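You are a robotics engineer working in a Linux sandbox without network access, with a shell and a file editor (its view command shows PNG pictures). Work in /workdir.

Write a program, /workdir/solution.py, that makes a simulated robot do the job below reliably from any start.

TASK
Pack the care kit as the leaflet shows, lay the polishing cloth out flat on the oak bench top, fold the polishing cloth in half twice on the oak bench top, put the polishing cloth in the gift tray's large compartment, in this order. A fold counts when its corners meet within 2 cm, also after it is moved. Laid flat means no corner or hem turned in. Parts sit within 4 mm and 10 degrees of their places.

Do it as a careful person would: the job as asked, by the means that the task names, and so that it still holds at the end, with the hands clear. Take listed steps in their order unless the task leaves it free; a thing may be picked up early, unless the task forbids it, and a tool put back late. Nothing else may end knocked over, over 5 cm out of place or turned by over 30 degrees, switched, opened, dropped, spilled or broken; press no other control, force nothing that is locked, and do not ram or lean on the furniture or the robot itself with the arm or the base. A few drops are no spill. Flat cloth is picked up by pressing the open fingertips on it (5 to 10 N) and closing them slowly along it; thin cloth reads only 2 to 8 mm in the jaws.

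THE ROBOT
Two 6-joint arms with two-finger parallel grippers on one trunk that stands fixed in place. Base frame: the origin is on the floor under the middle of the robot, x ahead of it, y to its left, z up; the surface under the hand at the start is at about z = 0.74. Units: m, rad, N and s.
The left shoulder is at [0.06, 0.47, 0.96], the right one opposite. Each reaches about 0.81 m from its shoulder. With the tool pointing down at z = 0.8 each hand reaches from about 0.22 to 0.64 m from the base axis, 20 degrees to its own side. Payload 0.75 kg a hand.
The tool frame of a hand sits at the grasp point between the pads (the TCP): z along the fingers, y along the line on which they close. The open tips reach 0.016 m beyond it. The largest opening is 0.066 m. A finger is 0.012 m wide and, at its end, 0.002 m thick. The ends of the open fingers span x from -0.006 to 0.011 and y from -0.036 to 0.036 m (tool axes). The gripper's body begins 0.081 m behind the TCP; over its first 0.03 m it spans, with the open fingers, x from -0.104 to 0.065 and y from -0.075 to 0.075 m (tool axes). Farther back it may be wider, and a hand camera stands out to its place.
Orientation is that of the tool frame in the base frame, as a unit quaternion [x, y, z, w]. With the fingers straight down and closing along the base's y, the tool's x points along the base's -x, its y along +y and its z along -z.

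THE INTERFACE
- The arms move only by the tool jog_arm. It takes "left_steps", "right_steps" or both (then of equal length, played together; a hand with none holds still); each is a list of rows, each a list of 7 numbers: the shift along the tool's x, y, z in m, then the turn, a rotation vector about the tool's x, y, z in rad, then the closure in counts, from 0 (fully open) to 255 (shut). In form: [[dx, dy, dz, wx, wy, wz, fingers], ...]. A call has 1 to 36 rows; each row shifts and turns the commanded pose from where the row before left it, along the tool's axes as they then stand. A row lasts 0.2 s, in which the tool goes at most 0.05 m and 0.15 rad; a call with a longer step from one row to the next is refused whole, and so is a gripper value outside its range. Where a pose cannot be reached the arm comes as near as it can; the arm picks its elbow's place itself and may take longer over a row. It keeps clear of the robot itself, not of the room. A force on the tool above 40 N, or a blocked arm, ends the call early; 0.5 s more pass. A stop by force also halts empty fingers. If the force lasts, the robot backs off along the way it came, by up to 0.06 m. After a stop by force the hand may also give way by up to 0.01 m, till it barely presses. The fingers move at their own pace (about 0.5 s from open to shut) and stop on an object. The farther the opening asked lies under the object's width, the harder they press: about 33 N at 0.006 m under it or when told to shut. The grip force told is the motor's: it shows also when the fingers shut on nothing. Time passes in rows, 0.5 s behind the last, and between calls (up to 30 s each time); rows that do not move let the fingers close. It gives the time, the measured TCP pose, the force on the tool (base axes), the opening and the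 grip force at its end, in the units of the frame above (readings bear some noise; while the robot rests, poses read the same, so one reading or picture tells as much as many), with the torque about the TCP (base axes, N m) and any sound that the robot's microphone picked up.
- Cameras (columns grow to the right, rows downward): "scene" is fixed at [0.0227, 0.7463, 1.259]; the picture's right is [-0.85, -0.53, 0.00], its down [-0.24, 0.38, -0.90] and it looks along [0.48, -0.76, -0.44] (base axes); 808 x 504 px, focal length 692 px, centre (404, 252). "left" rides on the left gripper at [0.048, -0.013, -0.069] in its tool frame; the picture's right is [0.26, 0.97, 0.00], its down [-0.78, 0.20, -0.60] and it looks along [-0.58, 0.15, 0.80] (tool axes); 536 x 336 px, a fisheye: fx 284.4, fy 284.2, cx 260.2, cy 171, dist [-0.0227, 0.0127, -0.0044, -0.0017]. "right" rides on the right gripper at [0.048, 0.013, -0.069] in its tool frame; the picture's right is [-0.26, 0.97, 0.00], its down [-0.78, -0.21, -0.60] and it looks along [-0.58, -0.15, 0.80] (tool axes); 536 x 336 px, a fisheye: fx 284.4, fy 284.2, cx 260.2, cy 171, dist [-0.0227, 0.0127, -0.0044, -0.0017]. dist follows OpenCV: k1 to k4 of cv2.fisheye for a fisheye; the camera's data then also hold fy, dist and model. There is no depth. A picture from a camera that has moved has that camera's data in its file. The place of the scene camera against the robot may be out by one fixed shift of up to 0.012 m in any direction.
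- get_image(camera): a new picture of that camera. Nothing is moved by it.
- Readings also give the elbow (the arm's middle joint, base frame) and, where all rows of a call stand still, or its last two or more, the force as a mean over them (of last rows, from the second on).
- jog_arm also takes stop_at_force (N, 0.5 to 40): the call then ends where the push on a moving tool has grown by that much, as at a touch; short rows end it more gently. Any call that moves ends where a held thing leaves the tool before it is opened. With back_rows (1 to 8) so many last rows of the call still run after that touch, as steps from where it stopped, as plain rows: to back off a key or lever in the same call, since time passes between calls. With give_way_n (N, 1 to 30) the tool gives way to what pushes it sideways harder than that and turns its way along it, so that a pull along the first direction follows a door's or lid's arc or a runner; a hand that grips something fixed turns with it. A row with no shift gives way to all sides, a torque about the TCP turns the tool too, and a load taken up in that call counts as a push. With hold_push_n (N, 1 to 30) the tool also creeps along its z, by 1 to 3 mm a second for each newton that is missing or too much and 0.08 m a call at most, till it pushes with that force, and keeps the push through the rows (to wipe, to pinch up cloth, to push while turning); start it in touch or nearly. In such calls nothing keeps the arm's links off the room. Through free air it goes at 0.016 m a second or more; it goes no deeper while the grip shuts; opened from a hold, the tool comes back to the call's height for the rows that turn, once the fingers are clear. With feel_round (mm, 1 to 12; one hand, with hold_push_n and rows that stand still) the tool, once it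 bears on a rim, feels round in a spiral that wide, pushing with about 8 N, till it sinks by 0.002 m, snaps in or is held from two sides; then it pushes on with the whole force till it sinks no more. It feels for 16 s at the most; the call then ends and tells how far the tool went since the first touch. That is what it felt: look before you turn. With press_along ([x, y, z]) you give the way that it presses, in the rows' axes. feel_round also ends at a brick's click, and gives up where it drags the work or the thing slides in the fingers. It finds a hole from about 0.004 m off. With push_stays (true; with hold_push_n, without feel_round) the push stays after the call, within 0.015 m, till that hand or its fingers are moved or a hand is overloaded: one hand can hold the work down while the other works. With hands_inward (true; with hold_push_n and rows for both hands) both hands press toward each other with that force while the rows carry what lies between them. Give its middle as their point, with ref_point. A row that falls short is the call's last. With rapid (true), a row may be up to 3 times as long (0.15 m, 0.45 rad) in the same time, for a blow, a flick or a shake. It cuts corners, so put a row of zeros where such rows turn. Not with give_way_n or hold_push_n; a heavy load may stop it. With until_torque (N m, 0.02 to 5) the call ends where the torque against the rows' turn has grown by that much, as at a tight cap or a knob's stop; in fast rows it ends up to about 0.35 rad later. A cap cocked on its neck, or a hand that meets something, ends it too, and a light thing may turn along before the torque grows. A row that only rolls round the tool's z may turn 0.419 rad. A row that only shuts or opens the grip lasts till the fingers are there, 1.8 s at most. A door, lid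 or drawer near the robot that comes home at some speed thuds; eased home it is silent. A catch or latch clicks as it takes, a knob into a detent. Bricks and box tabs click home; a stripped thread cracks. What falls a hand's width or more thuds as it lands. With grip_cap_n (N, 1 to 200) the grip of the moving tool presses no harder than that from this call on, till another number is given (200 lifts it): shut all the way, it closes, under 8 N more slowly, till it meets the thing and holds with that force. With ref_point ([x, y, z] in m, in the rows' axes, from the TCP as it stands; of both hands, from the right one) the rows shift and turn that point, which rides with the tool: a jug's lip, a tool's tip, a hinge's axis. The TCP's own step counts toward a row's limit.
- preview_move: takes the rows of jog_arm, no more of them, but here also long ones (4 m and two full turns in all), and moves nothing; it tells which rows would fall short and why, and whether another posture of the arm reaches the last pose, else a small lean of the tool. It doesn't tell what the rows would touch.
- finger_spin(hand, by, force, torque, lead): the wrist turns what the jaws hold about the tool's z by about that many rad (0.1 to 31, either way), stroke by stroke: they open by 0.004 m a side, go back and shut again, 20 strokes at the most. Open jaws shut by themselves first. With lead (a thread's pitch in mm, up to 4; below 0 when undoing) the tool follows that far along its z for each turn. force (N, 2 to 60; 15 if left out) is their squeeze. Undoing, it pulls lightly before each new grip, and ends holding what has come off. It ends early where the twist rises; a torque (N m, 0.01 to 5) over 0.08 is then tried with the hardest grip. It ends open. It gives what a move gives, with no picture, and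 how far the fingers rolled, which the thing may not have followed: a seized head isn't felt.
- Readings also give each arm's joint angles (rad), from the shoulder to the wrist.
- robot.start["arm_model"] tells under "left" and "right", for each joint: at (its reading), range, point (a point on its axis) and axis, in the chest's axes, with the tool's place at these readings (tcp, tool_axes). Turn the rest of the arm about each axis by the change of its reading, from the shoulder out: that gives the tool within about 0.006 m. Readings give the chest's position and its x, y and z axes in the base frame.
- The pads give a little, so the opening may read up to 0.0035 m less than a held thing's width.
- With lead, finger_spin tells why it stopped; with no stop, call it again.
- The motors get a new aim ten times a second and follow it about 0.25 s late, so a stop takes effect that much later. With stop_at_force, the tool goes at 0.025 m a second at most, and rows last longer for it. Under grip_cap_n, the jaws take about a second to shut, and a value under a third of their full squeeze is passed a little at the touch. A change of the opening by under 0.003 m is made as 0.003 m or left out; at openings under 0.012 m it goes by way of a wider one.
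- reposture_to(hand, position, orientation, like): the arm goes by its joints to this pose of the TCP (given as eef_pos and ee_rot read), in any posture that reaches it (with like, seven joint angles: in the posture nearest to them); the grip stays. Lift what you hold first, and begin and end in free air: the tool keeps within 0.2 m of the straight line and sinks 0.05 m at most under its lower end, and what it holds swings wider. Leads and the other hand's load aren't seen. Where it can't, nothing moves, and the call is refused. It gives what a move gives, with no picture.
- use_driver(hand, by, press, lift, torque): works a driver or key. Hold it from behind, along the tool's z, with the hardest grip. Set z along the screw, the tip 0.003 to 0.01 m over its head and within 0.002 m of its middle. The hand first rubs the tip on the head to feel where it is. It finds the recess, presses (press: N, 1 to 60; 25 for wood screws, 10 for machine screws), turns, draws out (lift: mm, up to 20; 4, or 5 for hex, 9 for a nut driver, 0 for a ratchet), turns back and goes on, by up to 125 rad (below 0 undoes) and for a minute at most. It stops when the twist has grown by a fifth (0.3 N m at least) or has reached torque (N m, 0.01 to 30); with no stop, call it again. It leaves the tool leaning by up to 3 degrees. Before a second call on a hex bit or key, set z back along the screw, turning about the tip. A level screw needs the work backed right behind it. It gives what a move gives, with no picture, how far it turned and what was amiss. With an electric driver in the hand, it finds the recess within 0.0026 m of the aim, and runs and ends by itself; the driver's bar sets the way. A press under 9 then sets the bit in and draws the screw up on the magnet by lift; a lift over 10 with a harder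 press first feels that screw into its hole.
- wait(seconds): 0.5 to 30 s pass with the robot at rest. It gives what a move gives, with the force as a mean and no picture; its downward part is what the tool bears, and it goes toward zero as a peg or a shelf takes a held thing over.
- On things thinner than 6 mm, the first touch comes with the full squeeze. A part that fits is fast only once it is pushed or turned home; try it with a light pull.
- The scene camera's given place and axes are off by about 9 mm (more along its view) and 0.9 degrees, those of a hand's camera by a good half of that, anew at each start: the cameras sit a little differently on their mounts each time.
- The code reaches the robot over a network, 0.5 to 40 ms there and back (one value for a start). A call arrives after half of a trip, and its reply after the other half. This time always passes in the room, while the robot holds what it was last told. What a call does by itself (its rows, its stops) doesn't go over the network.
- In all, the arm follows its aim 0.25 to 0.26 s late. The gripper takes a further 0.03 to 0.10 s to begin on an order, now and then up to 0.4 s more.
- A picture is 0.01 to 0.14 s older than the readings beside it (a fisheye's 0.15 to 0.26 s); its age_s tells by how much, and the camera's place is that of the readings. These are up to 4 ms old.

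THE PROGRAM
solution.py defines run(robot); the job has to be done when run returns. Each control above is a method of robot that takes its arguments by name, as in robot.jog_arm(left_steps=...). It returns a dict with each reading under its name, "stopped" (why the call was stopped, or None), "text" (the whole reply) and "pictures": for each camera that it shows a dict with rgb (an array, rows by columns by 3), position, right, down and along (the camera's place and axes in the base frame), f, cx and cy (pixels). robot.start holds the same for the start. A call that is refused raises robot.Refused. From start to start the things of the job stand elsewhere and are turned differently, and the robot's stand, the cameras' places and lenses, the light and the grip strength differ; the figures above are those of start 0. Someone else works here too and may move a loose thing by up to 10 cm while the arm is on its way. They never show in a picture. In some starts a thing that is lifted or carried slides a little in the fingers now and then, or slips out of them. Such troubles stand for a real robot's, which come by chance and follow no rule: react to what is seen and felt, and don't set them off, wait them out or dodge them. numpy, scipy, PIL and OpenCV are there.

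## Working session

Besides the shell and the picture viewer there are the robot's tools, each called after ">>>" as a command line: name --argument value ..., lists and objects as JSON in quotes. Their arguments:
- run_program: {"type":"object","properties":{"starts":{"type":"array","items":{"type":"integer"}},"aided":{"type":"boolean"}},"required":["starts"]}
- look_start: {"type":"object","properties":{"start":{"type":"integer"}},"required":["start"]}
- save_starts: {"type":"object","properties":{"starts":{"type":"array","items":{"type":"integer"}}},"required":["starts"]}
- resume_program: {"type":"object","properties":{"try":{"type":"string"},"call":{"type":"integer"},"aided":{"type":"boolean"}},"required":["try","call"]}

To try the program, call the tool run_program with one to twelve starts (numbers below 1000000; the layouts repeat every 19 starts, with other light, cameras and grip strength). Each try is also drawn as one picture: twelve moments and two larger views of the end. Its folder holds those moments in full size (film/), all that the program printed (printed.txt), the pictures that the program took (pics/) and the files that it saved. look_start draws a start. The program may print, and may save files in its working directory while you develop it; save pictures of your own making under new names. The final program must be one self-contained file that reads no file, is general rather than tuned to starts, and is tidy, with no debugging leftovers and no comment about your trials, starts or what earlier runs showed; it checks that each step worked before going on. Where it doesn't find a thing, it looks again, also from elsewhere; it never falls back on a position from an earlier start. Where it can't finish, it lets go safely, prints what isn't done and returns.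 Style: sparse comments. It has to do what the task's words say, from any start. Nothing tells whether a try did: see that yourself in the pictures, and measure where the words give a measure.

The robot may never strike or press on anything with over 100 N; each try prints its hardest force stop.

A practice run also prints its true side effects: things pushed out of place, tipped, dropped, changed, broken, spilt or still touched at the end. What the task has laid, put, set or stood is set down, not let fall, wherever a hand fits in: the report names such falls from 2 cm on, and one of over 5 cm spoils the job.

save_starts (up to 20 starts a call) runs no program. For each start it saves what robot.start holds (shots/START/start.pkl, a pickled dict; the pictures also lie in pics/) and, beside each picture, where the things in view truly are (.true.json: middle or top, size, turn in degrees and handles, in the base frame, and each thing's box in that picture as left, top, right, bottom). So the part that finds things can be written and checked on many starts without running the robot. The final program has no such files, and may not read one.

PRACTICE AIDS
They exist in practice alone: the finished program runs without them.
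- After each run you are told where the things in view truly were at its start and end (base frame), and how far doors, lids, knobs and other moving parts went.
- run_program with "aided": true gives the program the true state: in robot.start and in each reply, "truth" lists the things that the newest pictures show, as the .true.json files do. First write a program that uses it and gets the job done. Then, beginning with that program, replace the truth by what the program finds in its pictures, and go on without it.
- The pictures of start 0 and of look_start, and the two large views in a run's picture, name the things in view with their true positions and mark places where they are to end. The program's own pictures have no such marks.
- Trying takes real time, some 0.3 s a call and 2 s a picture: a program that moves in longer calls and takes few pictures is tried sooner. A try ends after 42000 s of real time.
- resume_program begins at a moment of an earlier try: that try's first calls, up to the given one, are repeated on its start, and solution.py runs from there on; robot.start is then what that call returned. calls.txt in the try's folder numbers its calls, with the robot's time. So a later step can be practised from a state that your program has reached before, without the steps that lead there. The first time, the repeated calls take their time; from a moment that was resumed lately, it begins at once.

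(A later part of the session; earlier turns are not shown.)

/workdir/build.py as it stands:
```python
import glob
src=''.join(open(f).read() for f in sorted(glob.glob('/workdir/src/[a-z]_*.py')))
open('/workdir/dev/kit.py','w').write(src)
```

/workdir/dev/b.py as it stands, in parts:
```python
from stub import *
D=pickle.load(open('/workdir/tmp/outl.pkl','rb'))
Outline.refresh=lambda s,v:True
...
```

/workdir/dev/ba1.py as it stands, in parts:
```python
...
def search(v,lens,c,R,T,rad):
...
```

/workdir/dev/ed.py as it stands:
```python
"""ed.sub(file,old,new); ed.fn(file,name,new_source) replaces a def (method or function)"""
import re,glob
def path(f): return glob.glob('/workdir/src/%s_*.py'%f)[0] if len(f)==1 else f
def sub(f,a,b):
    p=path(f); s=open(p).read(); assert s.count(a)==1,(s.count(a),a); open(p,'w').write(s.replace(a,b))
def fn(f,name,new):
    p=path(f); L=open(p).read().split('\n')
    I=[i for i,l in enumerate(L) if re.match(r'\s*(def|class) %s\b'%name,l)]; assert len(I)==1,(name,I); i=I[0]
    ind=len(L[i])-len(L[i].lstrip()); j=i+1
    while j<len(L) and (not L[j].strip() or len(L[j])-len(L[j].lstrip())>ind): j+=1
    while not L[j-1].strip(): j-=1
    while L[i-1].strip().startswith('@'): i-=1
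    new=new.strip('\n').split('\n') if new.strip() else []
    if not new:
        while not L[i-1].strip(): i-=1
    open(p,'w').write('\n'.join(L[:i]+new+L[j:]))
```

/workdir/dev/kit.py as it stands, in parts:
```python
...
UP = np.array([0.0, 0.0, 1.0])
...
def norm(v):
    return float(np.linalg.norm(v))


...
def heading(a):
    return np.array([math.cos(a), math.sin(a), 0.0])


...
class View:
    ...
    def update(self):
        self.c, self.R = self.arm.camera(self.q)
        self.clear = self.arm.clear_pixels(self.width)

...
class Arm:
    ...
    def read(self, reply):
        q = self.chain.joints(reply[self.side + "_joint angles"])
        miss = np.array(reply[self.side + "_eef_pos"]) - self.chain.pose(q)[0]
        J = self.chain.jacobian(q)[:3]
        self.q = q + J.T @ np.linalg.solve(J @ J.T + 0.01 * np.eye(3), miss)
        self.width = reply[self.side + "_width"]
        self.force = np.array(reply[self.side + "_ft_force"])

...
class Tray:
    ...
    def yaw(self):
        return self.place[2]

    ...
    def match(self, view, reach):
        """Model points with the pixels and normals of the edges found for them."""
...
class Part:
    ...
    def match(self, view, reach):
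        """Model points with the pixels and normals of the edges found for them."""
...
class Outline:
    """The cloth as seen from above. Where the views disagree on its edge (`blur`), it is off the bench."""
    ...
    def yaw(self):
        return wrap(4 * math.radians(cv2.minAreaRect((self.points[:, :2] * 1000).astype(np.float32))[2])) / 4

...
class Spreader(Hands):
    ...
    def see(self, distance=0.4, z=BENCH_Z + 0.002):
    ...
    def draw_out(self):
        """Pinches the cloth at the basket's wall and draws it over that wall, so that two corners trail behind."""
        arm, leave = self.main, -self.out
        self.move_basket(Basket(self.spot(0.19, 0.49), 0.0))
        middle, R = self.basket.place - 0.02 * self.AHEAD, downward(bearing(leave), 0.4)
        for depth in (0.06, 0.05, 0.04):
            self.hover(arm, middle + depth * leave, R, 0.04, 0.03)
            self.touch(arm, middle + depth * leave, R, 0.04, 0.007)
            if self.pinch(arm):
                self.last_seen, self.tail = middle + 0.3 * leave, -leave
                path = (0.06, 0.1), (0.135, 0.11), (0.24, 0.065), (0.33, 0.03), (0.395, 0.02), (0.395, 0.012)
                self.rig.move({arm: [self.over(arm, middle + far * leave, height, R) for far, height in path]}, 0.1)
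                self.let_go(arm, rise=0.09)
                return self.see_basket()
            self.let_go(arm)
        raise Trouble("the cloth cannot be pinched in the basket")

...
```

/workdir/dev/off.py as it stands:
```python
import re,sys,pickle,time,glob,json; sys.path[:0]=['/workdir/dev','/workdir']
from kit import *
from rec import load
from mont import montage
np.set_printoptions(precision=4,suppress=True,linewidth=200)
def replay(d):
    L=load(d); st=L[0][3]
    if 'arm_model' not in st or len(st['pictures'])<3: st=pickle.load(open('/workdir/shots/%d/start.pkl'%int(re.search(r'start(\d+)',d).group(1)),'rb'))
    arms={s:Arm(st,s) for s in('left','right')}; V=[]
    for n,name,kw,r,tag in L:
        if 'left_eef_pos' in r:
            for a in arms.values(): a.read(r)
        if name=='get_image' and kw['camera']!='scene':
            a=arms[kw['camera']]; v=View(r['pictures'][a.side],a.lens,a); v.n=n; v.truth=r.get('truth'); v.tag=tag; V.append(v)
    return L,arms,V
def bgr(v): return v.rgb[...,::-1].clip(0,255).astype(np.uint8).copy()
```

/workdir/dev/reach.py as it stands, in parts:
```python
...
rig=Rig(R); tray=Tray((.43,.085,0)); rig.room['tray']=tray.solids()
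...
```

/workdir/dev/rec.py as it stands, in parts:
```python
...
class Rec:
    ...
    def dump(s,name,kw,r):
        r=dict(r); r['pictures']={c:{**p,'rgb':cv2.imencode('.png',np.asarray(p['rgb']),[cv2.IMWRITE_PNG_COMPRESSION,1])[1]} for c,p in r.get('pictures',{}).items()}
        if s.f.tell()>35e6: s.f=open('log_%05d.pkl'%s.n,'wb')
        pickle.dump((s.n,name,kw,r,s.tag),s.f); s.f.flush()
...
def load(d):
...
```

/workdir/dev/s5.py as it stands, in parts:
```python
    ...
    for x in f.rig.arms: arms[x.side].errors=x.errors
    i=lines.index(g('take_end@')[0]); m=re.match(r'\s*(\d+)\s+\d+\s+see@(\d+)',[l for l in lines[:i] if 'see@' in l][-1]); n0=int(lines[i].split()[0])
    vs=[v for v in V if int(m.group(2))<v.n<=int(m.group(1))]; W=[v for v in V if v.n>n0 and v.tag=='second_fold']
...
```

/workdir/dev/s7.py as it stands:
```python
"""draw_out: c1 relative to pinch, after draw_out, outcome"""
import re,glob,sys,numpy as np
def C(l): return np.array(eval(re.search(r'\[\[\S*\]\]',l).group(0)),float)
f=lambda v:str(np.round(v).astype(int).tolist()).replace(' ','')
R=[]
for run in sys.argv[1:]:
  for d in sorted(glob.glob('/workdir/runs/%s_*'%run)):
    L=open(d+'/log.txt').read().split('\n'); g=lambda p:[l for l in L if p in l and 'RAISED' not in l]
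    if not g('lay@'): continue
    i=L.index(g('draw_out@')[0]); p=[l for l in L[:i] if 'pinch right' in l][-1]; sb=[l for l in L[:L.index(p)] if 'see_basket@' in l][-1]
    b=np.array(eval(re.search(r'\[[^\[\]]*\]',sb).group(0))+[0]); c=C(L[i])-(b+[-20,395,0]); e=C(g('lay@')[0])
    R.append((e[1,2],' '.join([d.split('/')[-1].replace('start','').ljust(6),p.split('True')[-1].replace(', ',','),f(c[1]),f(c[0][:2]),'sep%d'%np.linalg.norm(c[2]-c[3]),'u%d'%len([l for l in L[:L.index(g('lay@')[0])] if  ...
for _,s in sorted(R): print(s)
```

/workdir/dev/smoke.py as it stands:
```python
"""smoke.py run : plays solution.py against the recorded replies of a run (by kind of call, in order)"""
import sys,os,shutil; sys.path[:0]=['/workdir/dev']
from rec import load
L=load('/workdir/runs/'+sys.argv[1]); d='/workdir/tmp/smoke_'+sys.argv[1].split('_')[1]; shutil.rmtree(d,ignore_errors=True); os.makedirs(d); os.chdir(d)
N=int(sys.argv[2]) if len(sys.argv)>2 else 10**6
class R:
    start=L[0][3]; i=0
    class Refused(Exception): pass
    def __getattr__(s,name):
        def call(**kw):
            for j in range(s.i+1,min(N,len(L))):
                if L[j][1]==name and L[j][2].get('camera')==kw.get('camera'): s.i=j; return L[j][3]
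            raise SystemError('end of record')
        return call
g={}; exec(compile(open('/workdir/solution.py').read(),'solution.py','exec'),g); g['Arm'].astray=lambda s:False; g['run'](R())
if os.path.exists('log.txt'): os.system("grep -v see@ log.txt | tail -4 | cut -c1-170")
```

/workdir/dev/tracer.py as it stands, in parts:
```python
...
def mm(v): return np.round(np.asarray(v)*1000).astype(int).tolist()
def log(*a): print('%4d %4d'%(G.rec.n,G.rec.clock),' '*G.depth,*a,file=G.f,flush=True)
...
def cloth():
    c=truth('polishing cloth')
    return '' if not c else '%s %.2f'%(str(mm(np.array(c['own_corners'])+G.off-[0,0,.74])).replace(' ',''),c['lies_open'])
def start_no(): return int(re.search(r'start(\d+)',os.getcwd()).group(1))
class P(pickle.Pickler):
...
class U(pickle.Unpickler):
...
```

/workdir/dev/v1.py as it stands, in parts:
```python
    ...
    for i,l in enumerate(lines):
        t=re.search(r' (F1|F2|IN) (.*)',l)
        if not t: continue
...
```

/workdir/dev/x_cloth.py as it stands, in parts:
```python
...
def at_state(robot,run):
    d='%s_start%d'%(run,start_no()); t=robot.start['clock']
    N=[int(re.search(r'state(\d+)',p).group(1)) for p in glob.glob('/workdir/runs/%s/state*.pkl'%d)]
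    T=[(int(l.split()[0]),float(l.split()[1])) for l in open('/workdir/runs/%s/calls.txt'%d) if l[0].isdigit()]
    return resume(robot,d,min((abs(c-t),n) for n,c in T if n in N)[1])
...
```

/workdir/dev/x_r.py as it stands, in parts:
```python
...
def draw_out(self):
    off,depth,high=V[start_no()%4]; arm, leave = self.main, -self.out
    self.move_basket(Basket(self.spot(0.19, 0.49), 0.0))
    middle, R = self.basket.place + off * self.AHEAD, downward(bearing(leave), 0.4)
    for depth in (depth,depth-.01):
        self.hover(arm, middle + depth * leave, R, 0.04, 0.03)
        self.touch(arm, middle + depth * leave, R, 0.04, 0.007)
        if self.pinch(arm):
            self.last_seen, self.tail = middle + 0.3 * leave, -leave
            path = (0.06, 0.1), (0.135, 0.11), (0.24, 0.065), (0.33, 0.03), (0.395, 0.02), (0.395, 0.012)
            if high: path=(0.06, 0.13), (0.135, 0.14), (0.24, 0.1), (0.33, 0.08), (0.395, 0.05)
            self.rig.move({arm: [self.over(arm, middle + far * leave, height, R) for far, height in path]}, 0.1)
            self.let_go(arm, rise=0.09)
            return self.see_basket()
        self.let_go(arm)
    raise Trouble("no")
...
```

>>> run_program --starts '[0,1,2,3,4,5,7,8,9,10,11,18]' --aided true

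```text
start 0: the program ran to its end; ended at 207 s after 105 calls; force stops 0; side effects: care basket was pushed out of place; picture: runs/108_start0/film.png
truly, at the start (base frame, m): silver dip jar middle [0.445, 0.251, 0.772], turned 136.0 degrees; gem wash bottle middle [0.594, 0.18, 0.755], turned -173.0 degrees; rouge stick middle [0.316, 0.266, 0.78], turned 77.0 degrees; polish stick middle [0.387, 0.24, 0.78], turned 2.0 degrees; buffing block middle [0.367, 0.295, 0.771], turned 167.0 degrees; polishing cloth middle [0.572, -0.428, 0.759], its own corners [[0.676, -0.353, 0.781], [0.496, -0.334, 0.745], [0.464, -0.491, 0.745], [0.646, -0.5, 0.747]], 40% lying open; oak bench top top [0.645, 0.085, 0.74], turned -90.0 degrees; gift tray's large compartment top [0.396, 0.085, 0.745], turned -90.0 degrees; care goods board middle [0.44, 0.265, 0.744], turned -90.0 degrees; gift tray middle [0.43, 0.085, 0.753], turned -90.0 degrees; care kit leaflet middle [0.77, 0.198, 0.873], turned -87.0 degrees
truly, at the end (base frame, m): silver dip jar middle [0.445, 0.251, 0.772], turned 136.0 degrees; gem wash bottle middle [0.594, 0.18, 0.755], turned -173.0 degrees; rouge stick middle [0.316, 0.266, 0.78], turned 77.0 degrees; polish stick middle [0.387, 0.24, 0.78], turned 2.0 degrees; buffing block middle [0.367, 0.295, 0.771], turned 167.0 degrees; polishing cloth middle [0.466, -0.254, 0.743], its own corners [[0.595, -0.406, 0.741], [0.614, -0.13, 0.741], [0.334, -0.116, 0.741], [0.36, -0.3, 0.741]], 93% lying open; oak bench top top [0.645, 0.085, 0.74], turned -90.0 degrees; gift tray's large compartment top [0.396, 0.085, 0.745], turned -90.0 degrees; care goods board middle [0.44, 0.265, 0.744], turned -90.0 degrees; gift tray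 middle [0.43, 0.085, 0.753], turned -90.0 degrees

start 1: the program ran to its end; ended at 239 s after 118 calls; force stops 0; side effects: care basket was pushed out of place; picture: runs/108_start1/film.png
truly, at the start (base frame, m): silver dip jar middle [0.44, 0.313, 0.769], turned 39.0 degrees; gem wash bottle middle [0.545, 0.292, 0.786], turned 25.0 degrees; rouge stick middle [0.502, 0.267, 0.78], turned -91.0 degrees; polish stick middle [0.381, 0.28, 0.78], turned 82.0 degrees; buffing block middle [0.295, 0.286, 0.771], turned -71.0 degrees; polishing cloth middle [0.577, -0.387, 0.759], its own corners [[0.698, -0.346, 0.781], [0.531, -0.275, 0.745], [0.455, -0.415, 0.745], [0.626, -0.478, 0.747]], 41% lying open; oak bench top top [0.645, 0.085, 0.74], turned -90.0 degrees; gift tray's large compartment top [0.396, 0.085, 0.745], turned -90.0 degrees; gift tray middle [0.43, 0.085, 0.753], turned -90.0 degrees; care goods board middle [0.435, 0.267, 0.744], turned -91.0 degrees; small basket middle [0.574, -0.384, 0.77], turned -119.0 degrees
truly, at the end (base frame, m): silver dip jar middle [0.44, 0.313, 0.769], turned 39.0 degrees; gem wash bottle middle [0.545, 0.292, 0.786], turned 25.0 degrees; rouge stick middle [0.502, 0.267, 0.78], turned -91.0 degrees; polish stick middle [0.381, 0.28, 0.78], turned 82.0 degrees; buffing block middle [0.295, 0.286, 0.771], turned -71.0 degrees; polishing cloth middle [0.474, -0.21, 0.742], its own corners [[0.331, -0.346, 0.749], [0.599, -0.354, 0.745], [0.615, -0.075, 0.741], [0.341, -0.079, 0.745]], 98% lying open; oak bench top top [0.645, 0.085, 0.74], turned -90.0 degrees; gift tray's large compartment top [0.396, 0.085, 0.745], turned -90.0 degrees; small basket middle [0.721, -0.479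, 0.77], turned -91.0 degrees; gift tray middle [0.43, 0.085, 0.753], turned -90.0 degrees; care goods board middle [0.435, 0.267, 0.744], turned -91.0 degrees; care kit leaflet middle [0.764, 0.177, 0.873], turned -80.0 degrees; teal t-shirt middle [0.627, 0.63, 0.766], its own corners (two of the hem, then the upper outer ends) [[0.604, 0.685, 0.746], [0.651, 0.66, 0.742], [0.593, 0.621, 0.741], [0.773, 0.632, 0.747]], the middle of its top edge [0.665, 0.591, 0.742], 20% lying open

start 2: the program ran to its end; ended at 228 s after 118 calls; force stops 0; side effects: care basket was pushed out of place; picture: runs/108_start2/film.png
truly, at the start (base frame, m): silver dip jar middle [0.404, 0.24, 0.772], turned 163.0 degrees; gem wash bottle middle [0.562, 0.265, 0.786], turned -90.0 degrees; rouge stick middle [0.507, 0.265, 0.78], turned -90.0 degrees; polish stick middle [0.352, 0.351, 0.75], turned -180.0 degrees; buffing block middle [0.305, 0.242, 0.771], turned -4.0 degrees; polishing cloth middle [0.484, -0.341, 0.759], its own corners [[0.559, -0.238, 0.781], [0.382, -0.275, 0.745], [0.4, -0.434, 0.745], [0.576, -0.387, 0.747]], 41% lying open; oak bench top top [0.645, 0.085, 0.74], turned -90.0 degrees; gift tray's large compartment top [0.396, 0.085, 0.745], turned -90.0 degrees; gift tray middle [0.43, 0.085, 0.753], turned -90.0 degrees; care goods board middle [0.44, 0.265, 0.744], turned -90.0 degrees; small basket middle [0.48, -0.34, 0.77], turned -84.0 degrees
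truly, at the end (base frame, m): silver dip jar middle [0.404, 0.24, 0.772], turned 163.0 degrees; gem wash bottle middle [0.562, 0.265, 0.786], turned -90.0 degrees; rouge stick middle [0.507, 0.265, 0.78], turned -90.0 degrees; polish stick middle [0.352, 0.351, 0.75], turned -180.0 degrees; buffing block middle [0.305, 0.242, 0.771], turned -4.0 degrees; polishing cloth middle [0.469, -0.223, 0.742], its own corners [[0.612, -0.364, 0.741], [0.605, -0.088, 0.742], [0.335, -0.091, 0.742], [0.335, -0.359, 0.741]], 99% lying open; oak bench top top [0.645, 0.085, 0.74], turned -90.0 degrees; gift tray's large compartment top [0.396, 0.085, 0.745], turned -90.0 degrees; care goods board middle [0.44, 0.265, 0.744], turned -90.0 degrees; gift tray middle [0.43, 0.085, 0.753], turned -90.0 degrees; teal t-shirt middle [0.627, 0.63, 0.766], its own corners (two of the hem, then the upper outer ends) [[0.604, 0.685, 0.746], [0.651, 0.66, 0.742], [0.593, 0.621, 0.741], [0.773, 0.632, 0.747]], the middle of its top edge [0.665, 0.591, 0.742], 20% lying open

start 3: the program ran to its end; ended at 231 s after 107 calls; force stops 0; side effects: care basket was pushed out of place; picture: runs/108_start3/film.png
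truly, at the start (base frame, m): silver dip jar middle [0.446, 0.293, 0.772], turned 47.0 degrees; gem wash bottle middle [0.625, 0.213, 0.778], turned 59.0 degrees; rouge stick middle [0.556, 0.27, 0.78], turned -42.0 degrees; polish stick middle [0.342, 0.206, 0.77], turned -174.0 degrees; buffing block middle [0.355, 0.333, 0.751], turned 110.0 degrees; polishing cloth middle [0.482, -0.459, 0.759], its own corners [[0.591, -0.393, 0.781], [0.413, -0.36, 0.745], [0.369, -0.514, 0.745], [0.55, -0.537, 0.747]], 40% lying open; oak bench top top [0.645, 0.085, 0.74], turned -90.0 degrees; gift tray's large compartment top [0.396, 0.085, 0.745], turned -90.0 degrees; gift tray middle [0.43, 0.085, 0.753], turned -90.0 degrees; small basket middle [0.479, -0.457, 0.77], turned -106.0 degrees; teal t-shirt middle [0.627, 0.63, 0.766], its own corners (two of the hem, then the upper outer ends) [[0.604, 0.685, 0.746], [0.651, 0.66, 0.742], [0.593, 0.621, 0.741], [0.773, 0.632, 0.747]], the middle of its top edge [0.665, 0.591, 0.742], 20% lying open
truly, at the end (base frame, m): silver dip jar middle [0.446, 0.293, 0.772], turned 47.0 degrees; gem wash bottle middle [0.625, 0.213, 0.778], turned 59.0 degrees; rouge stick middle [0.556, 0.27, 0.78], turned -42.0 degrees; polish stick middle [0.342, 0.206, 0.77], turned -174.0 degrees; buffing block middle [0.355, 0.333, 0.751], turned 110.0 degrees; polishing cloth middle [0.467, -0.229, 0.742], its own corners [[0.606, -0.371, 0.751], [0.603, -0.095, 0.747], [0.33, -0.1, 0.741], [0.335, -0.368, 0.748]], 98% lying open; oak bench top top [0.645, 0.085, 0.74], turned -90.0 degrees; gift tray's large compartment top [0.396, 0.085, 0.745], turned -90.0 degrees; small basket middle [0.717, -0.48, 0.77], turned -90.0 degrees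; care kit leaflet middle [0.779, 0.037, 0.873], turned -91.0 degrees; gift tray middle [0.43, 0.085, 0.753], turned -90.0 degrees; care goods board middle [0.44, 0.265, 0.744], turned -90.0 degrees; teal t-shirt middle [0.627, 0.63, 0.766], its own corners (two of the hem, then the upper outer ends) [[0.604, 0.685, 0.746], [0.651, 0.66, 0.742], [0.593, 0.621, 0.741], [0.773, 0.632, 0.747]], the middle of its top edge [0.665, 0.591, 0.742], 20% lying open

start 4: the program ran to its end; ended at 204 s after 105 calls; force stops 0; side effects: care basket was pushed out of place; picture: runs/108_start4/film.png
truly, at the start (base frame, m): silver dip jar middle [0.443, 0.265, 0.772], turned -90.0 degrees; gem wash bottle middle [0.636, 0.238, 0.755], turned 85.0 degrees; rouge stick middle [0.386, 0.287, 0.78], turned -91.0 degrees; polish stick middle [0.538, 0.344, 0.75], turned -180.0 degrees; buffing block middle [0.326, 0.265, 0.771], turned -90.0 degrees; polishing cloth middle [0.523, -0.386, 0.759], its own corners [[0.632, -0.319, 0.781], [0.454, -0.287, 0.745], [0.411, -0.441, 0.745], [0.592, -0.463, 0.747]], 40% lying open; oak bench top top [0.645, 0.085, 0.74], turned -90.0 degrees; gift tray's large compartment top [0.396, 0.085, 0.745], turned -90.0 degrees; gift tray middle [0.43, 0.085, 0.753], turned -90.0 degrees; care goods board middle [0.44, 0.265, 0.744], turned -90.0 degrees; small basket middle [0.52, -0.384, 0.77], turned -106.0 degrees
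truly, at the end (base frame, m): silver dip jar middle [0.443, 0.265, 0.772], turned -90.0 degrees; gem wash bottle middle [0.636, 0.238, 0.755], turned 85.0 degrees; rouge stick middle [0.386, 0.287, 0.78], turned -91.0 degrees; polish stick middle [0.538, 0.344, 0.75], turned -180.0 degrees; buffing block middle [0.326, 0.265, 0.771], turned -90.0 degrees; polishing cloth middle [0.455, -0.219, 0.742], its own corners [[0.599, -0.36, 0.741], [0.589, -0.083, 0.742], [0.325, -0.086, 0.741], [0.319, -0.351, 0.746]], 98% lying open; oak bench top top [0.645, 0.085, 0.74], turned -90.0 degrees; gift tray's large compartment top [0.396, 0.085, 0.745], turned -90.0 degrees; care goods board middle [0.44, 0.265, 0.744], turned -90.0 degrees; gift tray middle [0.43, 0.085, 0.753], turned -90.0 degrees

start 5: the program ran to its end; ended at 234 s after 116 calls; force stops 0; side effects: care basket was pushed out of place; picture: runs/108_start5/film.png
truly, at the start (base frame, m): silver dip jar middle [0.326, 0.266, 0.772], turned 96.0 degrees; gem wash bottle middle [0.583, 0.298, 0.786], turned 19.0 degrees; rouge stick middle [0.394, 0.249, 0.78], turned 176.0 degrees; polish stick middle [0.406, 0.348, 0.75], turned 2.0 degrees; buffing block middle [0.524, 0.285, 0.771], turned 37.0 degrees; polishing cloth middle [0.583, -0.443, 0.759], its own corners [[0.709, -0.42, 0.781], [0.555, -0.325, 0.745], [0.458, -0.453, 0.745], [0.619, -0.54, 0.747]], 41% lying open; oak bench top top [0.645, 0.085, 0.74], turned -90.0 degrees; gift tray's large compartment top [0.396, 0.085, 0.745], turned -90.0 degrees; care goods board middle [0.453, 0.269, 0.744], turned -88.0 degrees; gift tray middle [0.43, 0.085, 0.753], turned -90.0 degrees; care kit leaflet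 middle [0.785, 0.101, 0.873], turned -94.0 degrees
truly, at the end (base frame, m): silver dip jar middle [0.326, 0.266, 0.772], turned 96.0 degrees; gem wash bottle middle [0.583, 0.298, 0.786], turned 19.0 degrees; rouge stick middle [0.394, 0.249, 0.78], turned 176.0 degrees; polish stick middle [0.406, 0.348, 0.75], turned 2.0 degrees; buffing block middle [0.524, 0.285, 0.771], turned 37.0 degrees; polishing cloth middle [0.468, -0.226, 0.742], its own corners [[0.604, -0.372, 0.754], [0.611, -0.094, 0.741], [0.336, -0.093, 0.742], [0.331, -0.353, 0.741]], 99% lying open; oak bench top top [0.645, 0.085, 0.74], turned -90.0 degrees; gift tray's large compartment top [0.396, 0.085, 0.745], turned -90.0 degrees; care goods board middle [0.453, 0.269, 0.744], turned -88.0 degrees; gift tray middle [0.43, 0.085, 0.753], turned -90.0 degrees; teal t-shirt middle [0.627, 0.63, 0.766], its own corners (two of the hem, then the upper outer ends) [[0.604, 0.685, 0.746], [0.651, 0.66, 0.742], [0.593, 0.621, 0.741], [0.773, 0.632, 0.747]], the middle of its top edge [0.665, 0.591, 0.742], 20% lying open

start 7: the program ran to its end; ended at 245 s after 114 calls; force stops 0; side effects: care basket was pushed out of place; picture: runs/108_start7/film.png
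truly, at the start (base frame, m): silver dip jar middle [0.443, 0.265, 0.772], turned -90.0 degrees; gem wash bottle middle [0.558, 0.294, 0.786], turned 25.0 degrees; rouge stick middle [0.544, 0.214, 0.772], turned -174.0 degrees; polish stick middle [0.38, 0.206, 0.77], turned 6.0 degrees; buffing block middle [0.326, 0.265, 0.771], turned -90.0 degrees; polishing cloth middle [0.691, -0.315, 0.759], its own corners [[0.796, -0.241, 0.781], [0.616, -0.22, 0.745], [0.582, -0.377, 0.745], [0.764, -0.387, 0.747]], 40% lying open; oak bench top top [0.645, 0.085, 0.74], turned -90.0 degrees; gift tray's large compartment top [0.396, 0.085, 0.745], turned -90.0 degrees; teal t-shirt middle [0.627, 0.63, 0.766], its own corners (two of the hem, then the upper outer ends) [[0.604, 0.685, 0.746], [0.651, 0.66, 0.742], [0.593, 0.621, 0.741], [0.773, 0.632, 0.747]], the middle of its top edge [0.665, 0.591, 0.742], 20% lying open; gift tray middle [0.43, 0.085, 0.753], turned -90.0 degrees
truly, at the end (base frame, m): silver dip jar middle [0.443, 0.265, 0.772], turned -90.0 degrees; gem wash bottle middle [0.558, 0.294, 0.786], turned 25.0 degrees; rouge stick middle [0.544, 0.214, 0.772], turned -174.0 degrees; polish stick middle [0.38, 0.206, 0.77], turned 6.0 degrees; buffing block middle [0.326, 0.265, 0.771], turned -90.0 degrees; polishing cloth middle [0.467, -0.201, 0.743], its own corners [[0.546, -0.334, 0.741], [0.61, -0.071, 0.741], [0.331, -0.073, 0.741], [0.339, -0.341, 0.748]], 93% lying open; oak bench top top [0.645, 0.085, 0.74], turned -90.0 degrees; gift tray's large compartment top [0.396, 0.085, 0.745], turned -90.0 degrees; gift tray middle [0.43, 0.085, 0.753], turned -90.0 degrees; small basket middle [0.718, -0.477, 0.77], turned -90.0 degrees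; care goods board middle [0.44, 0.265, 0.744], turned -90.0 degrees; care kit leaflet middle [0.776, 0.091, 0.873], turned -93.0 degrees; teal t-shirt middle [0.627, 0.63, 0.766], its own corners (two of the hem, then the upper outer ends) [[0.604, 0.685, 0.746], [0.651, 0.66, 0.742], [0.593, 0.621, 0.741], [0.773, 0.632, 0.747]], the middle of its top edge [0.665, 0.591, 0.742], 20% lying open

start 8: the program ran to its end; ended at 238 s after 109 calls; force stops 0; side effects: care basket was pushed out of place; picture: runs/108_start8/film.png
truly, at the start (base frame, m): silver dip jar middle [0.456, 0.273, 0.772], turned -86.0 degrees; gem wash bottle middle [0.516, 0.283, 0.786], turned 179.0 degrees; rouge stick middle [0.637, 0.207, 0.75], turned -170.0 degrees; polish stick middle [0.403, 0.286, 0.78], turned 180.0 degrees; buffing block middle [0.294, 0.279, 0.769], turned -131.0 degrees; polishing cloth middle [0.633, -0.456, 0.759], its own corners [[0.699, -0.346, 0.781], [0.526, -0.401, 0.745], [0.559, -0.557, 0.745], [0.73, -0.493, 0.747]], 40% lying open; oak bench top top [0.645, 0.085, 0.74], turned -90.0 degrees; gift tray's large compartment top [0.395, 0.085, 0.745], turned -90.0 degrees; teal t-shirt middle [0.627, 0.63, 0.766], its own corners (two of the hem, then the upper outer ends) [[0.604, 0.685, 0.746], [0.651, 0.66, 0.742], [0.593, 0.621, 0.741], [0.773, 0.632, 0.747]], the middle of its top edge [0.665, 0.591, 0.742], 20% lying open; gift tray middle [0.43, 0.085, 0.753], turned -90.0 degrees
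truly, at the end (base frame, m): silver dip jar middle [0.456, 0.273, 0.772], turned -86.0 degrees; gem wash bottle middle [0.516, 0.283, 0.786], turned 179.0 degrees; rouge stick middle [0.637, 0.207, 0.75], turned -170.0 degrees; polish stick middle [0.403, 0.286, 0.78], turned 180.0 degrees; polishing cloth middle [0.461, -0.229, 0.741], its own corners [[0.603, -0.376, 0.741], [0.601, -0.097, 0.742], [0.328, -0.093, 0.742], [0.326, -0.36, 0.744]], 100% lying open; oak bench top top [0.645, 0.085, 0.74], turned -90.0 degrees; gift tray's large compartment top [0.395, 0.085, 0.745], turned -90.0 degrees; care goods board middle [0.453, 0.272, 0.744], turned -86.0 degrees; gift tray middle [0.43, 0.085, 0.753], turned -90.0 degrees; teal t-shirt middle [0.627, 0.63, 0.766], its own corners (two of the hem, then the upper outer ends) [[0.604, 0.685, 0.746], [0.651, 0.66, 0.742], [0.593, 0.621, 0.741], [0.773, 0.632, 0.747]], the middle of its top edge [0.665, 0.591, 0.742], 20% lying open

start 9: the program ran to its end; ended at 248 s after 114 calls; force stops 0; side effects: care basket was pushed out of place; picture: runs/108_start9/film.png
truly, at the start (base frame, m): silver dip jar middle [0.3, 0.265, 0.772], turned 167.0 degrees; gem wash bottle middle [0.578, 0.233, 0.786], turned 119.0 degrees; rouge stick middle [0.497, 0.294, 0.78], turned 12.0 degrees; polish stick middle [0.57, 0.353, 0.75], turned 1.0 degrees; buffing block middle [0.378, 0.333, 0.751], turned -90.0 degrees; polishing cloth middle [0.506, -0.325, 0.759], its own corners [[0.587, -0.226, 0.781], [0.408, -0.253, 0.745], [0.416, -0.413, 0.745], [0.595, -0.376, 0.747]], 40% lying open; oak bench top top [0.645, 0.085, 0.74], turned -90.0 degrees; gift tray's large compartment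 top [0.395, 0.085, 0.745], turned -90.0 degrees; gift tray middle [0.43, 0.085, 0.753], turned -90.0 degrees; care goods board middle [0.44, 0.265, 0.744], turned -90.0 degrees; small basket middle [0.502, -0.324, 0.77], turned -87.0 degrees; care kit leaflet middle [0.78, 0.054, 0.873], turned -105.0 degrees
truly, at the end (base frame, m): silver dip jar middle [0.3, 0.265, 0.772], turned 167.0 degrees; gem wash bottle middle [0.578, 0.233, 0.786], turned 119.0 degrees; rouge stick middle [0.497, 0.294, 0.78], turned 12.0 degrees; polish stick middle [0.57, 0.353, 0.75], turned 1.0 degrees; buffing block middle [0.378, 0.333, 0.751], turned -90.0 degrees; polishing cloth middle [0.465, -0.23, 0.744], its own corners [[0.579, -0.374, 0.741], [0.6, -0.097, 0.744], [0.325, -0.107, 0.741], [0.339, -0.327, 0.741]], 87% lying open; oak bench top top [0.645, 0.085, 0.74], turned -90.0 degrees; gift tray's large compartment top [0.395, 0.085, 0.745], turned -90.0 degrees; small basket middle [0.718, -0.477, 0.77], turned -90.0 degrees; care goods board middle [0.44, 0.265, 0.744], turned -90.0 degrees; gift tray middle [0.43, 0.085, 0.753], turned -90.0 degrees; care kit leaflet middle [0.78, 0.054, 0.873], turned -105.0 degrees; teal t-shirt middle [0.627, 0.631, 0.766], its own corners (two of the hem, then the upper outer ends) [[0.604, 0.686, 0.746], [0.65, 0.66, 0.742], [0.593, 0.621, 0.741], [0.773, 0.632, 0.747]], the middle of its top edge [0.665, 0.591, 0.742], 20% lying open

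start 10: the program ran to its end; ended at 232 s after 118 calls; force stops 0; side effects: care basket was pushed out of place; picture: runs/108_start10/film.png
truly, at the start (base frame, m): silver dip jar middle [0.447, 0.243, 0.772], turned -78.0 degrees; gem wash bottle middle [0.627, 0.261, 0.756], turned 88.0 degrees; rouge stick middle [0.301, 0.342, 0.75], turned 0.0 degrees; polish stick middle [0.315, 0.206, 0.77], turned 113.0 degrees; buffing block middle [0.326, 0.265, 0.771], turned -90.0 degrees; polishing cloth middle [0.592, -0.406, 0.759], its own corners [[0.633, -0.285, 0.781], [0.475, -0.374, 0.745], [0.54, -0.52, 0.745], [0.694, -0.422, 0.747]], 40% lying open; oak bench top top [0.645, 0.085, 0.74], turned -90.0 degrees; gift tray's large compartment top [0.396, 0.085, 0.745], turned -90.0 degrees; care goods board middle [0.44, 0.265, 0.744], turned -90.0 degrees; gift tray middle [0.43, 0.085, 0.753], turned -90.0 degrees
truly, at the end (base frame, m): silver dip jar middle [0.447, 0.243, 0.772], turned -78.0 degrees; gem wash bottle middle [0.627, 0.261, 0.756], turned 88.0 degrees; rouge stick middle [0.301, 0.342, 0.75], turned 0.0 degrees; polish stick middle [0.315, 0.206, 0.77], turned 113.0 degrees; buffing block middle [0.326, 0.265, 0.771], turned -90.0 degrees; polishing cloth middle [0.456, -0.214, 0.742], its own corners [[0.605, -0.353, 0.741], [0.591, -0.079, 0.743], [0.316, -0.085, 0.741], [0.326, -0.356, 0.744]], 98% lying open; oak bench top top [0.645, 0.085, 0.74], turned -90.0 degrees; gift tray's large compartment top [0.396, 0.085, 0.745], turned -90.0 degrees; care goods board middle [0.44, 0.265, 0.744], turned -90.0 degrees; gift tray middle [0.43, 0.085, 0.753], turned -90.0 degrees; teal t-shirt middle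 [0.627, 0.63, 0.766], its own corners (two of the hem, then the upper outer ends) [[0.604, 0.685, 0.746], [0.651, 0.66, 0.742], [0.593, 0.621, 0.741], [0.773, 0.632, 0.747]], the middle of its top edge [0.665, 0.591, 0.742], 20% lying open

start 11: the program ran to its end; ended at 249 s after 130 calls; force stops 0; side effects: care basket was pushed out of place; picture: runs/108_start11/film.png
truly, at the start (base frame, m): silver dip jar middle [0.448, 0.317, 0.768], turned -91.0 degrees; gem wash bottle middle [0.508, 0.237, 0.786], turned 137.0 degrees; rouge stick middle [0.498, 0.298, 0.78], turned -154.0 degrees; polish stick middle [0.386, 0.204, 0.771], turned -105.0 degrees; buffing block middle [0.285, 0.256, 0.768], turned -104.0 degrees; polishing cloth middle [0.662, -0.487, 0.759], its own corners [[0.778, -0.434, 0.781], [0.604, -0.381, 0.745], [0.543, -0.529, 0.745], [0.72, -0.572, 0.747]], 41% lying open; oak bench top top [0.645, 0.085, 0.74], turned -90.0 degrees; gift tray's large compartment top [0.395, 0.085, 0.745], turned -90.0 degrees; care goods board middle [0.448, 0.265, 0.744], turned -88.0 degrees; gift tray middle [0.43, 0.085, 0.753], turned -90.0 degrees
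truly, at the end (base frame, m): silver dip jar middle [0.448, 0.317, 0.768], turned -91.0 degrees; gem wash bottle middle [0.508, 0.237, 0.786], turned 137.0 degrees; rouge stick middle [0.498, 0.298, 0.78], turned -154.0 degrees; polish stick middle [0.386, 0.204, 0.771], turned -105.0 degrees; buffing block middle [0.285, 0.256, 0.768], turned -104.0 degrees; polishing cloth middle [0.469, -0.22, 0.742], its own corners [[0.609, -0.364, 0.741], [0.61, -0.089, 0.742], [0.334, -0.087, 0.746], [0.331, -0.355, 0.744]], 100% lying open; oak bench top top [0.645, 0.085, 0.74], turned -90.0 degrees; gift tray's large compartment top [0.395, 0.085, 0.745], turned -90.0 degrees; small basket middle [0.72, -0.473, 0.77], turned -90.0 degrees; gift tray middle [0.43, 0.085, 0.753], turned -90.0 degrees; care goods board middle [0.448, 0.265, 0.744], turned -88.0 degrees; care kit leaflet middle [0.794, 0.135, 0.873], turned -83.0 degrees; teal t-shirt middle [0.627, 0.631, 0.766], its own corners (two of the hem, then the upper outer ends) [[0.604, 0.686, 0.746], [0.65, 0.66, 0.742], [0.593, 0.621, 0.741], [0.773, 0.632, 0.747]], the middle of its top edge [0.665, 0.591, 0.742], 20% lying open

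start 18: the program ran to its end; ended at 229 s after 118 calls; force stops 0; side effects: care basket was pushed out of place; picture: runs/108_start18/film.png
truly, at the start (base frame, m): silver dip jar middle [0.404, 0.25, 0.772], turned -83.0 degrees; gem wash bottle middle [0.462, 0.25, 0.786], turned 39.0 degrees; rouge stick middle [0.344, 0.35, 0.75], turned -1.0 degrees; polish stick middle [0.411, 0.314, 0.772], turned 106.0 degrees; buffing block middle [0.3, 0.213, 0.764], turned 91.0 degrees; polishing cloth middle [0.632, -0.434, 0.759], its own corners [[0.709, -0.332, 0.781], [0.531, -0.367, 0.745], [0.547, -0.526, 0.745], [0.723, -0.481, 0.747]], 41% lying open; oak bench top top [0.645, 0.085, 0.74], turned -90.0 degrees; gift tray's large compartment top [0.396, 0.085, 0.745], turned -90.0 degrees; care goods board middle [0.44, 0.265, 0.744], turned -90.0 degrees; gift tray middle [0.43, 0.085, 0.753], turned -90.0 degrees
truly, at the end (base frame, m): silver dip jar middle [0.404, 0.25, 0.772], turned -83.0 degrees; gem wash bottle middle [0.462, 0.25, 0.786], turned 39.0 degrees; rouge stick middle [0.344, 0.35, 0.75], turned -1.0 degrees; polish stick middle [0.411, 0.314, 0.772], turned 106.0 degrees; buffing block middle [0.298, 0.213, 0.765], turned 92.0 degrees; polishing cloth middle [0.461, -0.232, 0.742], its own corners [[0.601, -0.379, 0.741], [0.605, -0.1, 0.741], [0.326, -0.098, 0.743], [0.322, -0.363, 0.743]], 100% lying open; oak bench top top [0.645, 0.085, 0.74], turned -90.0 degrees; gift tray's large compartment top [0.396, 0.087, 0.745], turned -90.0 degrees; care goods board middle [0.44, 0.265, 0.744], turned -90.0 degrees; gift tray middle [0.43, 0.086, 0.753], turned -90.0 degrees
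```

```bash
cd /workdir/dev; python3 s7.py 108 | sort -t_ -k2 -n; python3 sees.py 6 108_0:40:1 108_4:40:1 108_8:40:1 108_1:40:1 108_5:40:1 108_9:40:1 108_2:40:1 108_10:40:1 108_18:40:1 108_3:40:1 108_7:40:1 108_11:40:1 108_0:55:3 108_9:60:3 108_2:65:2 108_10:65:2 108_18:65:2
```

```text
108_0   3.2 [84,33,-3] [-17,-130,1] [125,-4] sep163 u1 -> [1,1] [-6,-90]
108_1   3.8 [68,34,-8] [-3,-154,1] [102,61] sep154 u3 -> [9,5] [-3,-19]
108_2   3.1 [-64,24,-24] [30,-40,1] [-28,-128] sep98 u2 -> [1,2] [-7,-13]
108_3   2.1 [-81,42,-20] [-17,-82,1] [6,-127] sep135 u1 -> [11,7] [-9,-13]
108_4   2.1 [76,32,-6] [4,-140,1] [-3,-131] sep274 u1 -> [1,2] [-9,-16]
108_5   6.0 [68,28,14] [26,-175,1] [18,-118] sep126 u2 -> [14,1] [-9,-15]
108_7   2.5 [-83,45,-22] [-55,-117,1] [-5,-91] sep132 u2 -> [1,1] [-58,-13]
108_8   3.1 [-89,20,-23] [9,-132,1] [45,-113] sep175 u1 -> [1,2] [-1,-15]
108_9   8.4 [72,36,3] [24,-163,1] [128,-7] sep180 u2 -> [1,4] [-27,-48]
108_10  3.4 [-61,26,-23] [23,-40,1] [31,-118] sep154 u2 -> [1,3] [-2,-13]
108_11  2.2 [-83,48,-24] [-77,-81,2] [78,-76] sep90 u4 -> [1,2] [-6,-11]
108_18  3.3 [-61,27,-26] [20,-41,1] [-16,-132] sep96 u2 -> [1,1] [-3,-10]
```

View /workdir/tmp/m.png

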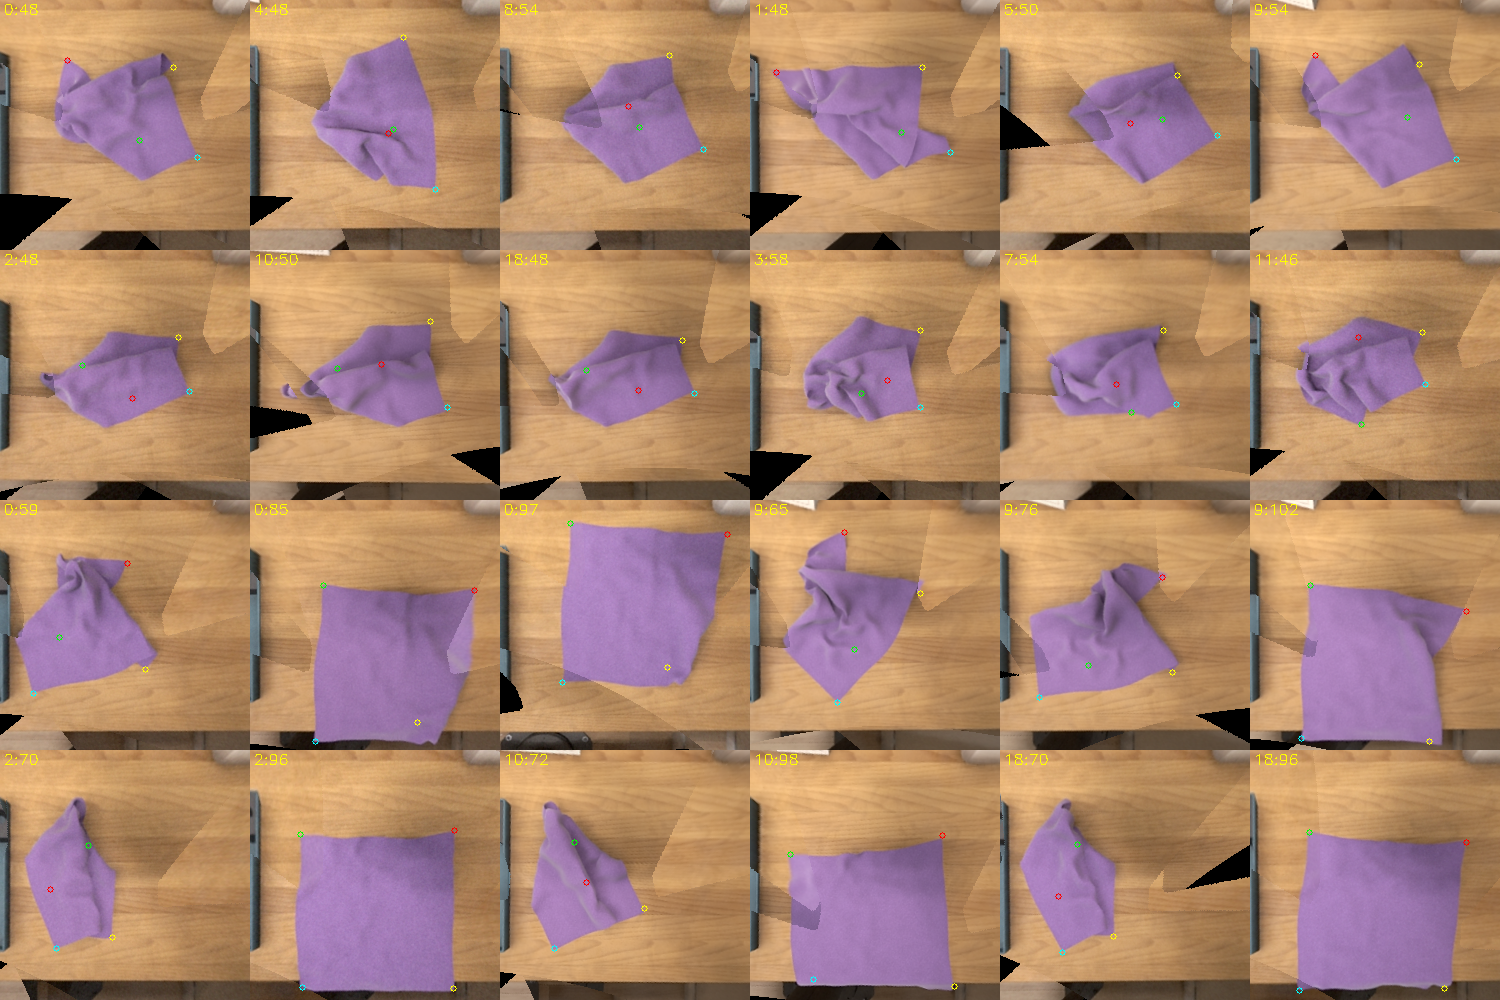

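```bash
cd /workdir/dev; python3 - <<'EOF'
from ed import *
sub('l','(0.06, 0.1), (0.135, 0.11), (0.24, 0.065), (0.33, 0.03), (0.395, 0.02), (0.395, 0.012)','(0.06, 0.13), (0.135, 0.14), (0.24, 0.1), (0.33, 0.08), (0.395, 0.05)')
EOF
cat > v4.py <<'EOF'
"""caches outlines at F1/F2/IN sees"""
from off import *
import tracer,os
for d in sorted(sum((glob.glob('/workdir/runs/%s_*'%r) for r in sys.argv[1:]),[])):
    if os.path.exists(d+'/outl.pkl'): continue
    lines=open(d+'/log.txt').read().split('\n'); out=[]
    I=[i for i,l in enumerate(lines) if re.search(r' (F1|F2|IN) ',l)]
    if not I: continue
    L,arms,V=replay(d); ctx=tracer.U(open(sorted(glob.glob(d+'/state*.pkl'),key=len)[-1],'rb')).load(); f=ctx[0]['f']; off=ctx[1]
    for x in f.rig.arms: arms[x.side].errors=x.errors
    def get(l,kind):
        m=re.match(r'\s*(\d+)\s+\d+\s+see@(\d+)',l); vs=[v for v in V if int(m.group(2))<v.n<=int(m.group(1))]
        for v in vs: v.update()
        o=Outline(vs,.748 if kind=='IN' else .742); c=np.array([t for t in vs[-1].truth if t['name']=='polishing cloth'][0]['own_corners'])+off
        out.append((kind,o,c))
    for i in I:
        kind=lines[i].split()[2]; get([l for l in lines[:i] if 'see@' in l][-1],kind)
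    pickle.dump(out,open(d+'/outl.pkl','wb'))
EOF
python3 ../build.py; (python3 v4.py 100 106 & python3 v4.py 102 107; wait)
cat > v5.py <<'EOF'
from off import *
from tracer import mm
R=[]
for d in sorted(sum((glob.glob('/workdir/runs/%s_*/outl.pkl'%r) for r in sys.argv[1:]),[])):
    for kind,o,c in pickle.load(open(d,'rb')):
        if kind!='F1': continue
        b=min(([c[0]-c[1],c[3]-c[2]],[c[0]-c[3],c[1]-c[2]]),key=lambda r:max(map(norm,r))); e=max(norm(x[:2]) for x in b)
        a=heading(o.yaw()); u=-np.cross(UP,a); P=(o.points-o.centre)@np.column_stack([a,u])
        w=[np.ptp(P[s*P[:,0]>.1,1]) for s in (-1,1)]; l=np.ptp(P[P[:,1]>.03,0]); l0=np.ptp(P[P[:,1]<-.03,0])
        R.append((e,'%s e%d len %d %d w %s n%d sh%.3f'%(d.split('/')[-2].replace('start',''),e*1000,l*1000,l0*1000,mm(w),len(o.corners),o.share)))
for _,s in sorted(R): print(s)
EOF
python3 v5.py 100 102 106 107
```

```text
102_5 e3 len 279 280 w [144, 142] n4 sh0.505
106_3 e3 len 279 279 w [139, 134] n4 sh0.482
100_16 e5 len 274 281 w [140, 142] n4 sh0.490
100_0 e5 len 277 281 w [141, 134] n4 sh0.478
100_14 e7 len 278 279 w [142, 142] n4 sh0.493
107_15 e7 len 274 276 w [138, 142] n4 sh0.478
107_0 e8 len 279 277 w [122, 126] n5 sh0.462
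100_11 e8 len 278 281 w [143, 145] n4 sh0.501
102_1 e8 len 277 280 w [139, 136] n4 sh0.484
107_13 e8 len 277 278 w [140, 138] n4 sh0.485
106_1 e8 len 280 276 w [138, 136] n4 sh0.478
102_10 e9 len 278 280 w [141, 139] n4 sh0.491
106_8 e9 len 277 285 w [146, 144] n4 sh0.501
106_7 e9 len 280 276 w [144, 140] n4 sh0.494
100_15 e9 len 276 280 w [139, 144] n4 sh0.491
100_9 e9 len 276 285 w [148, 145] n4 sh0.506
100_3 e10 len 283 284 w [148, 142] n4 sh0.513
102_17 e10 len 276 279 w [137, 137] n4 sh0.477
106_11 e10 len 280 277 w [143, 141] n4 sh0.495
106_9 e10 len 276 274 w [142, 140] n4 sh0.487
100_2 e11 len 276 282 w [147, 143] n4 sh0.493
102_12 e11 len 283 283 w [142, 145] n4 sh0.502
100_4 e12 len 280 284 w [141, 146] n4 sh0.510
102_7 e12 len 280 284 w [144, 143] n4 sh0.508
106_0 e12 len 274 283 w [137, 139] n4 sh0.499
102_4 e13 len 283 281 w [145, 145] n4 sh0.507
107_2 e13 len 288 280 w [129, 127] n4 sh0.464
106_4 e14 len 282 284 w [143, 146] n4 sh0.507
102_8 e15 len 279 285 w [144, 146] n4 sh0.503
106_5 e17 len 278 278 w [154, 138] n4 sh0.492
106_6 e22 len 278 282 w [141, 136] n4 sh0.496
102_13 e23 len 286 278 w [127, 139] n4 sh0.474
107_12 e24 len 280 279 w [133, 134] n4 sh0.485
107_6 e25 len 278 271 w [128, 134] n4 sh0.480
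107_16 e26 len 280 284 w [151, 141] n4 sh0.484
107_4 e28 len 281 278 w [154, 135] n4 sh0.485
100_10 e31 len 289 282 w [151, 139] n5 sh0.506
107_10 e38 len 288 277 w [150, 138] n5 sh0.506
106_10 e39 len 285 288 w [144, 140] n5 sh0.497
107_17 e46 len 275 276 w [138, 131] n4 sh0.472
106_2 e48 len 297 280 w [140, 142] n4 sh0.494
```

```bash
cd /workdir/dev; cat > s8.py <<'EOF'
"""top pair minus bottom pair (u=toward free side, v=toward free end) by stage of stow"""
import re,glob,sys,numpy as np
def C(l): return np.array(eval(re.search(r'\[\[\S*\]\]',l).group(0)),float)
f=lambda v:str(np.round(v).astype(int).tolist()).replace(' ','').ljust(9)
X=[]
for run in sys.argv[1:]:
  for d in sorted(glob.glob('/workdir/runs/%s_*'%run)):
    L=open(d+'/log.txt').read().split('\n'); g=lambda p:[l for l in L if p in l and 'RAISED' not in l]
    if not g('stow@'): continue
    i=L.index(g('take_end@')[-1]); s=C([l for l in L[:i] if 'take_fold@' in l][-1]); o=np.argsort(s[:,0]); r=[]
    for l,M in ((g('release')[-1],0),(g('second_fold@')[-1],0),(g('turn@')[-1],1),(g('take_fold@')[-1],1),(g('stow@')[-1],1)):
        c=C(l); e=c[o[:2]].mean(0)-c[o[2:]].mean(0); r.append([-e[0],-e[1]] if M else [-e[1],e[0]])
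    if np.abs(r).max()<40: X.append(r); print(d.split('/')[-1].replace('start','').ljust(7),*map(f,r))
X=np.array(X); print('mean   ',*map(f,X.mean(0))); print('sd     ',*map(f,X.std(0))); D=np.diff(X,axis=1); print('dmean            ',*map(f,D.mean(0))); print('dsd              ',*map(f,D.std(0)))
EOF
python3 s8.py 106 107; cp x_cloth.py ../solution.py; python3 smoke.py 107_start15 2>&1 | tail -2
```

```text
106_0   [0,0]     [-6,14]   [-6,12]   [-6,9]    [-2,6]   
106_1   [1,-13]   [-4,4]    [-2,6]    [-2,2]    [-2,2]   
106_11  [-2,-6]   [-4,0]    [-3,-2]   [-4,-4]   [-7,0]   
106_4   [-2,-2]   [-4,4]    [-4,4]    [-4,0]    [-3,6]   
106_6   [0,-2]    [8,-2]    [12,6]    [12,7]    [10,12]  
106_7   [7,-10]   [5,0]     [3,3]     [4,0]     [9,4]    
106_8   [6,-6]    [-4,6]    [-4,6]    [-3,7]    [-4,11]  
106_9   [-10,0]   [-9,3]    [-9,1]    [-10,-2]  [-10,-3] 
107_10  [-6,3]    [-6,13]   [-5,11]   [-5,10]   [-5,9]   
107_12  [11,-4]   [4,6]     [5,6]     [4,3]     [4,6]    
107_13  [4,-8]    [-2,-2]   [-2,-3]   [0,-4]    [2,2]    
107_15  [-1,-10]  [1,-6]    [3,-6]    [2,-6]    [5,-8]   
107_2   [9,-14]   [12,-8]   [16,-6]   [16,-8]   [20,-4]  
107_4   [-10,-12] [-10,0]   [-9,0]    [-10,-2]  [-10,0]  
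mean    [1,-6]    [-1,2]    [0,3]     [0,1]     [0,3]    
sd      [6,5]     [6,6]     [7,5]     [7,6]     [8,6]    
dmean             [-2,8]    [1,0]     [0,-2]    [1,2]    
dsd               [5,5]     [1,3]     [1,1]     [2,3]    
 232  477  pat@228   w18.1/5.9 [[351,3,6],[343,15,12],[355,8,12],[359,5,8]] 0.27
 240  488  IN [[8, 2, 2], [-8, 12, 6], [4, 5, 6]] 19 19
```

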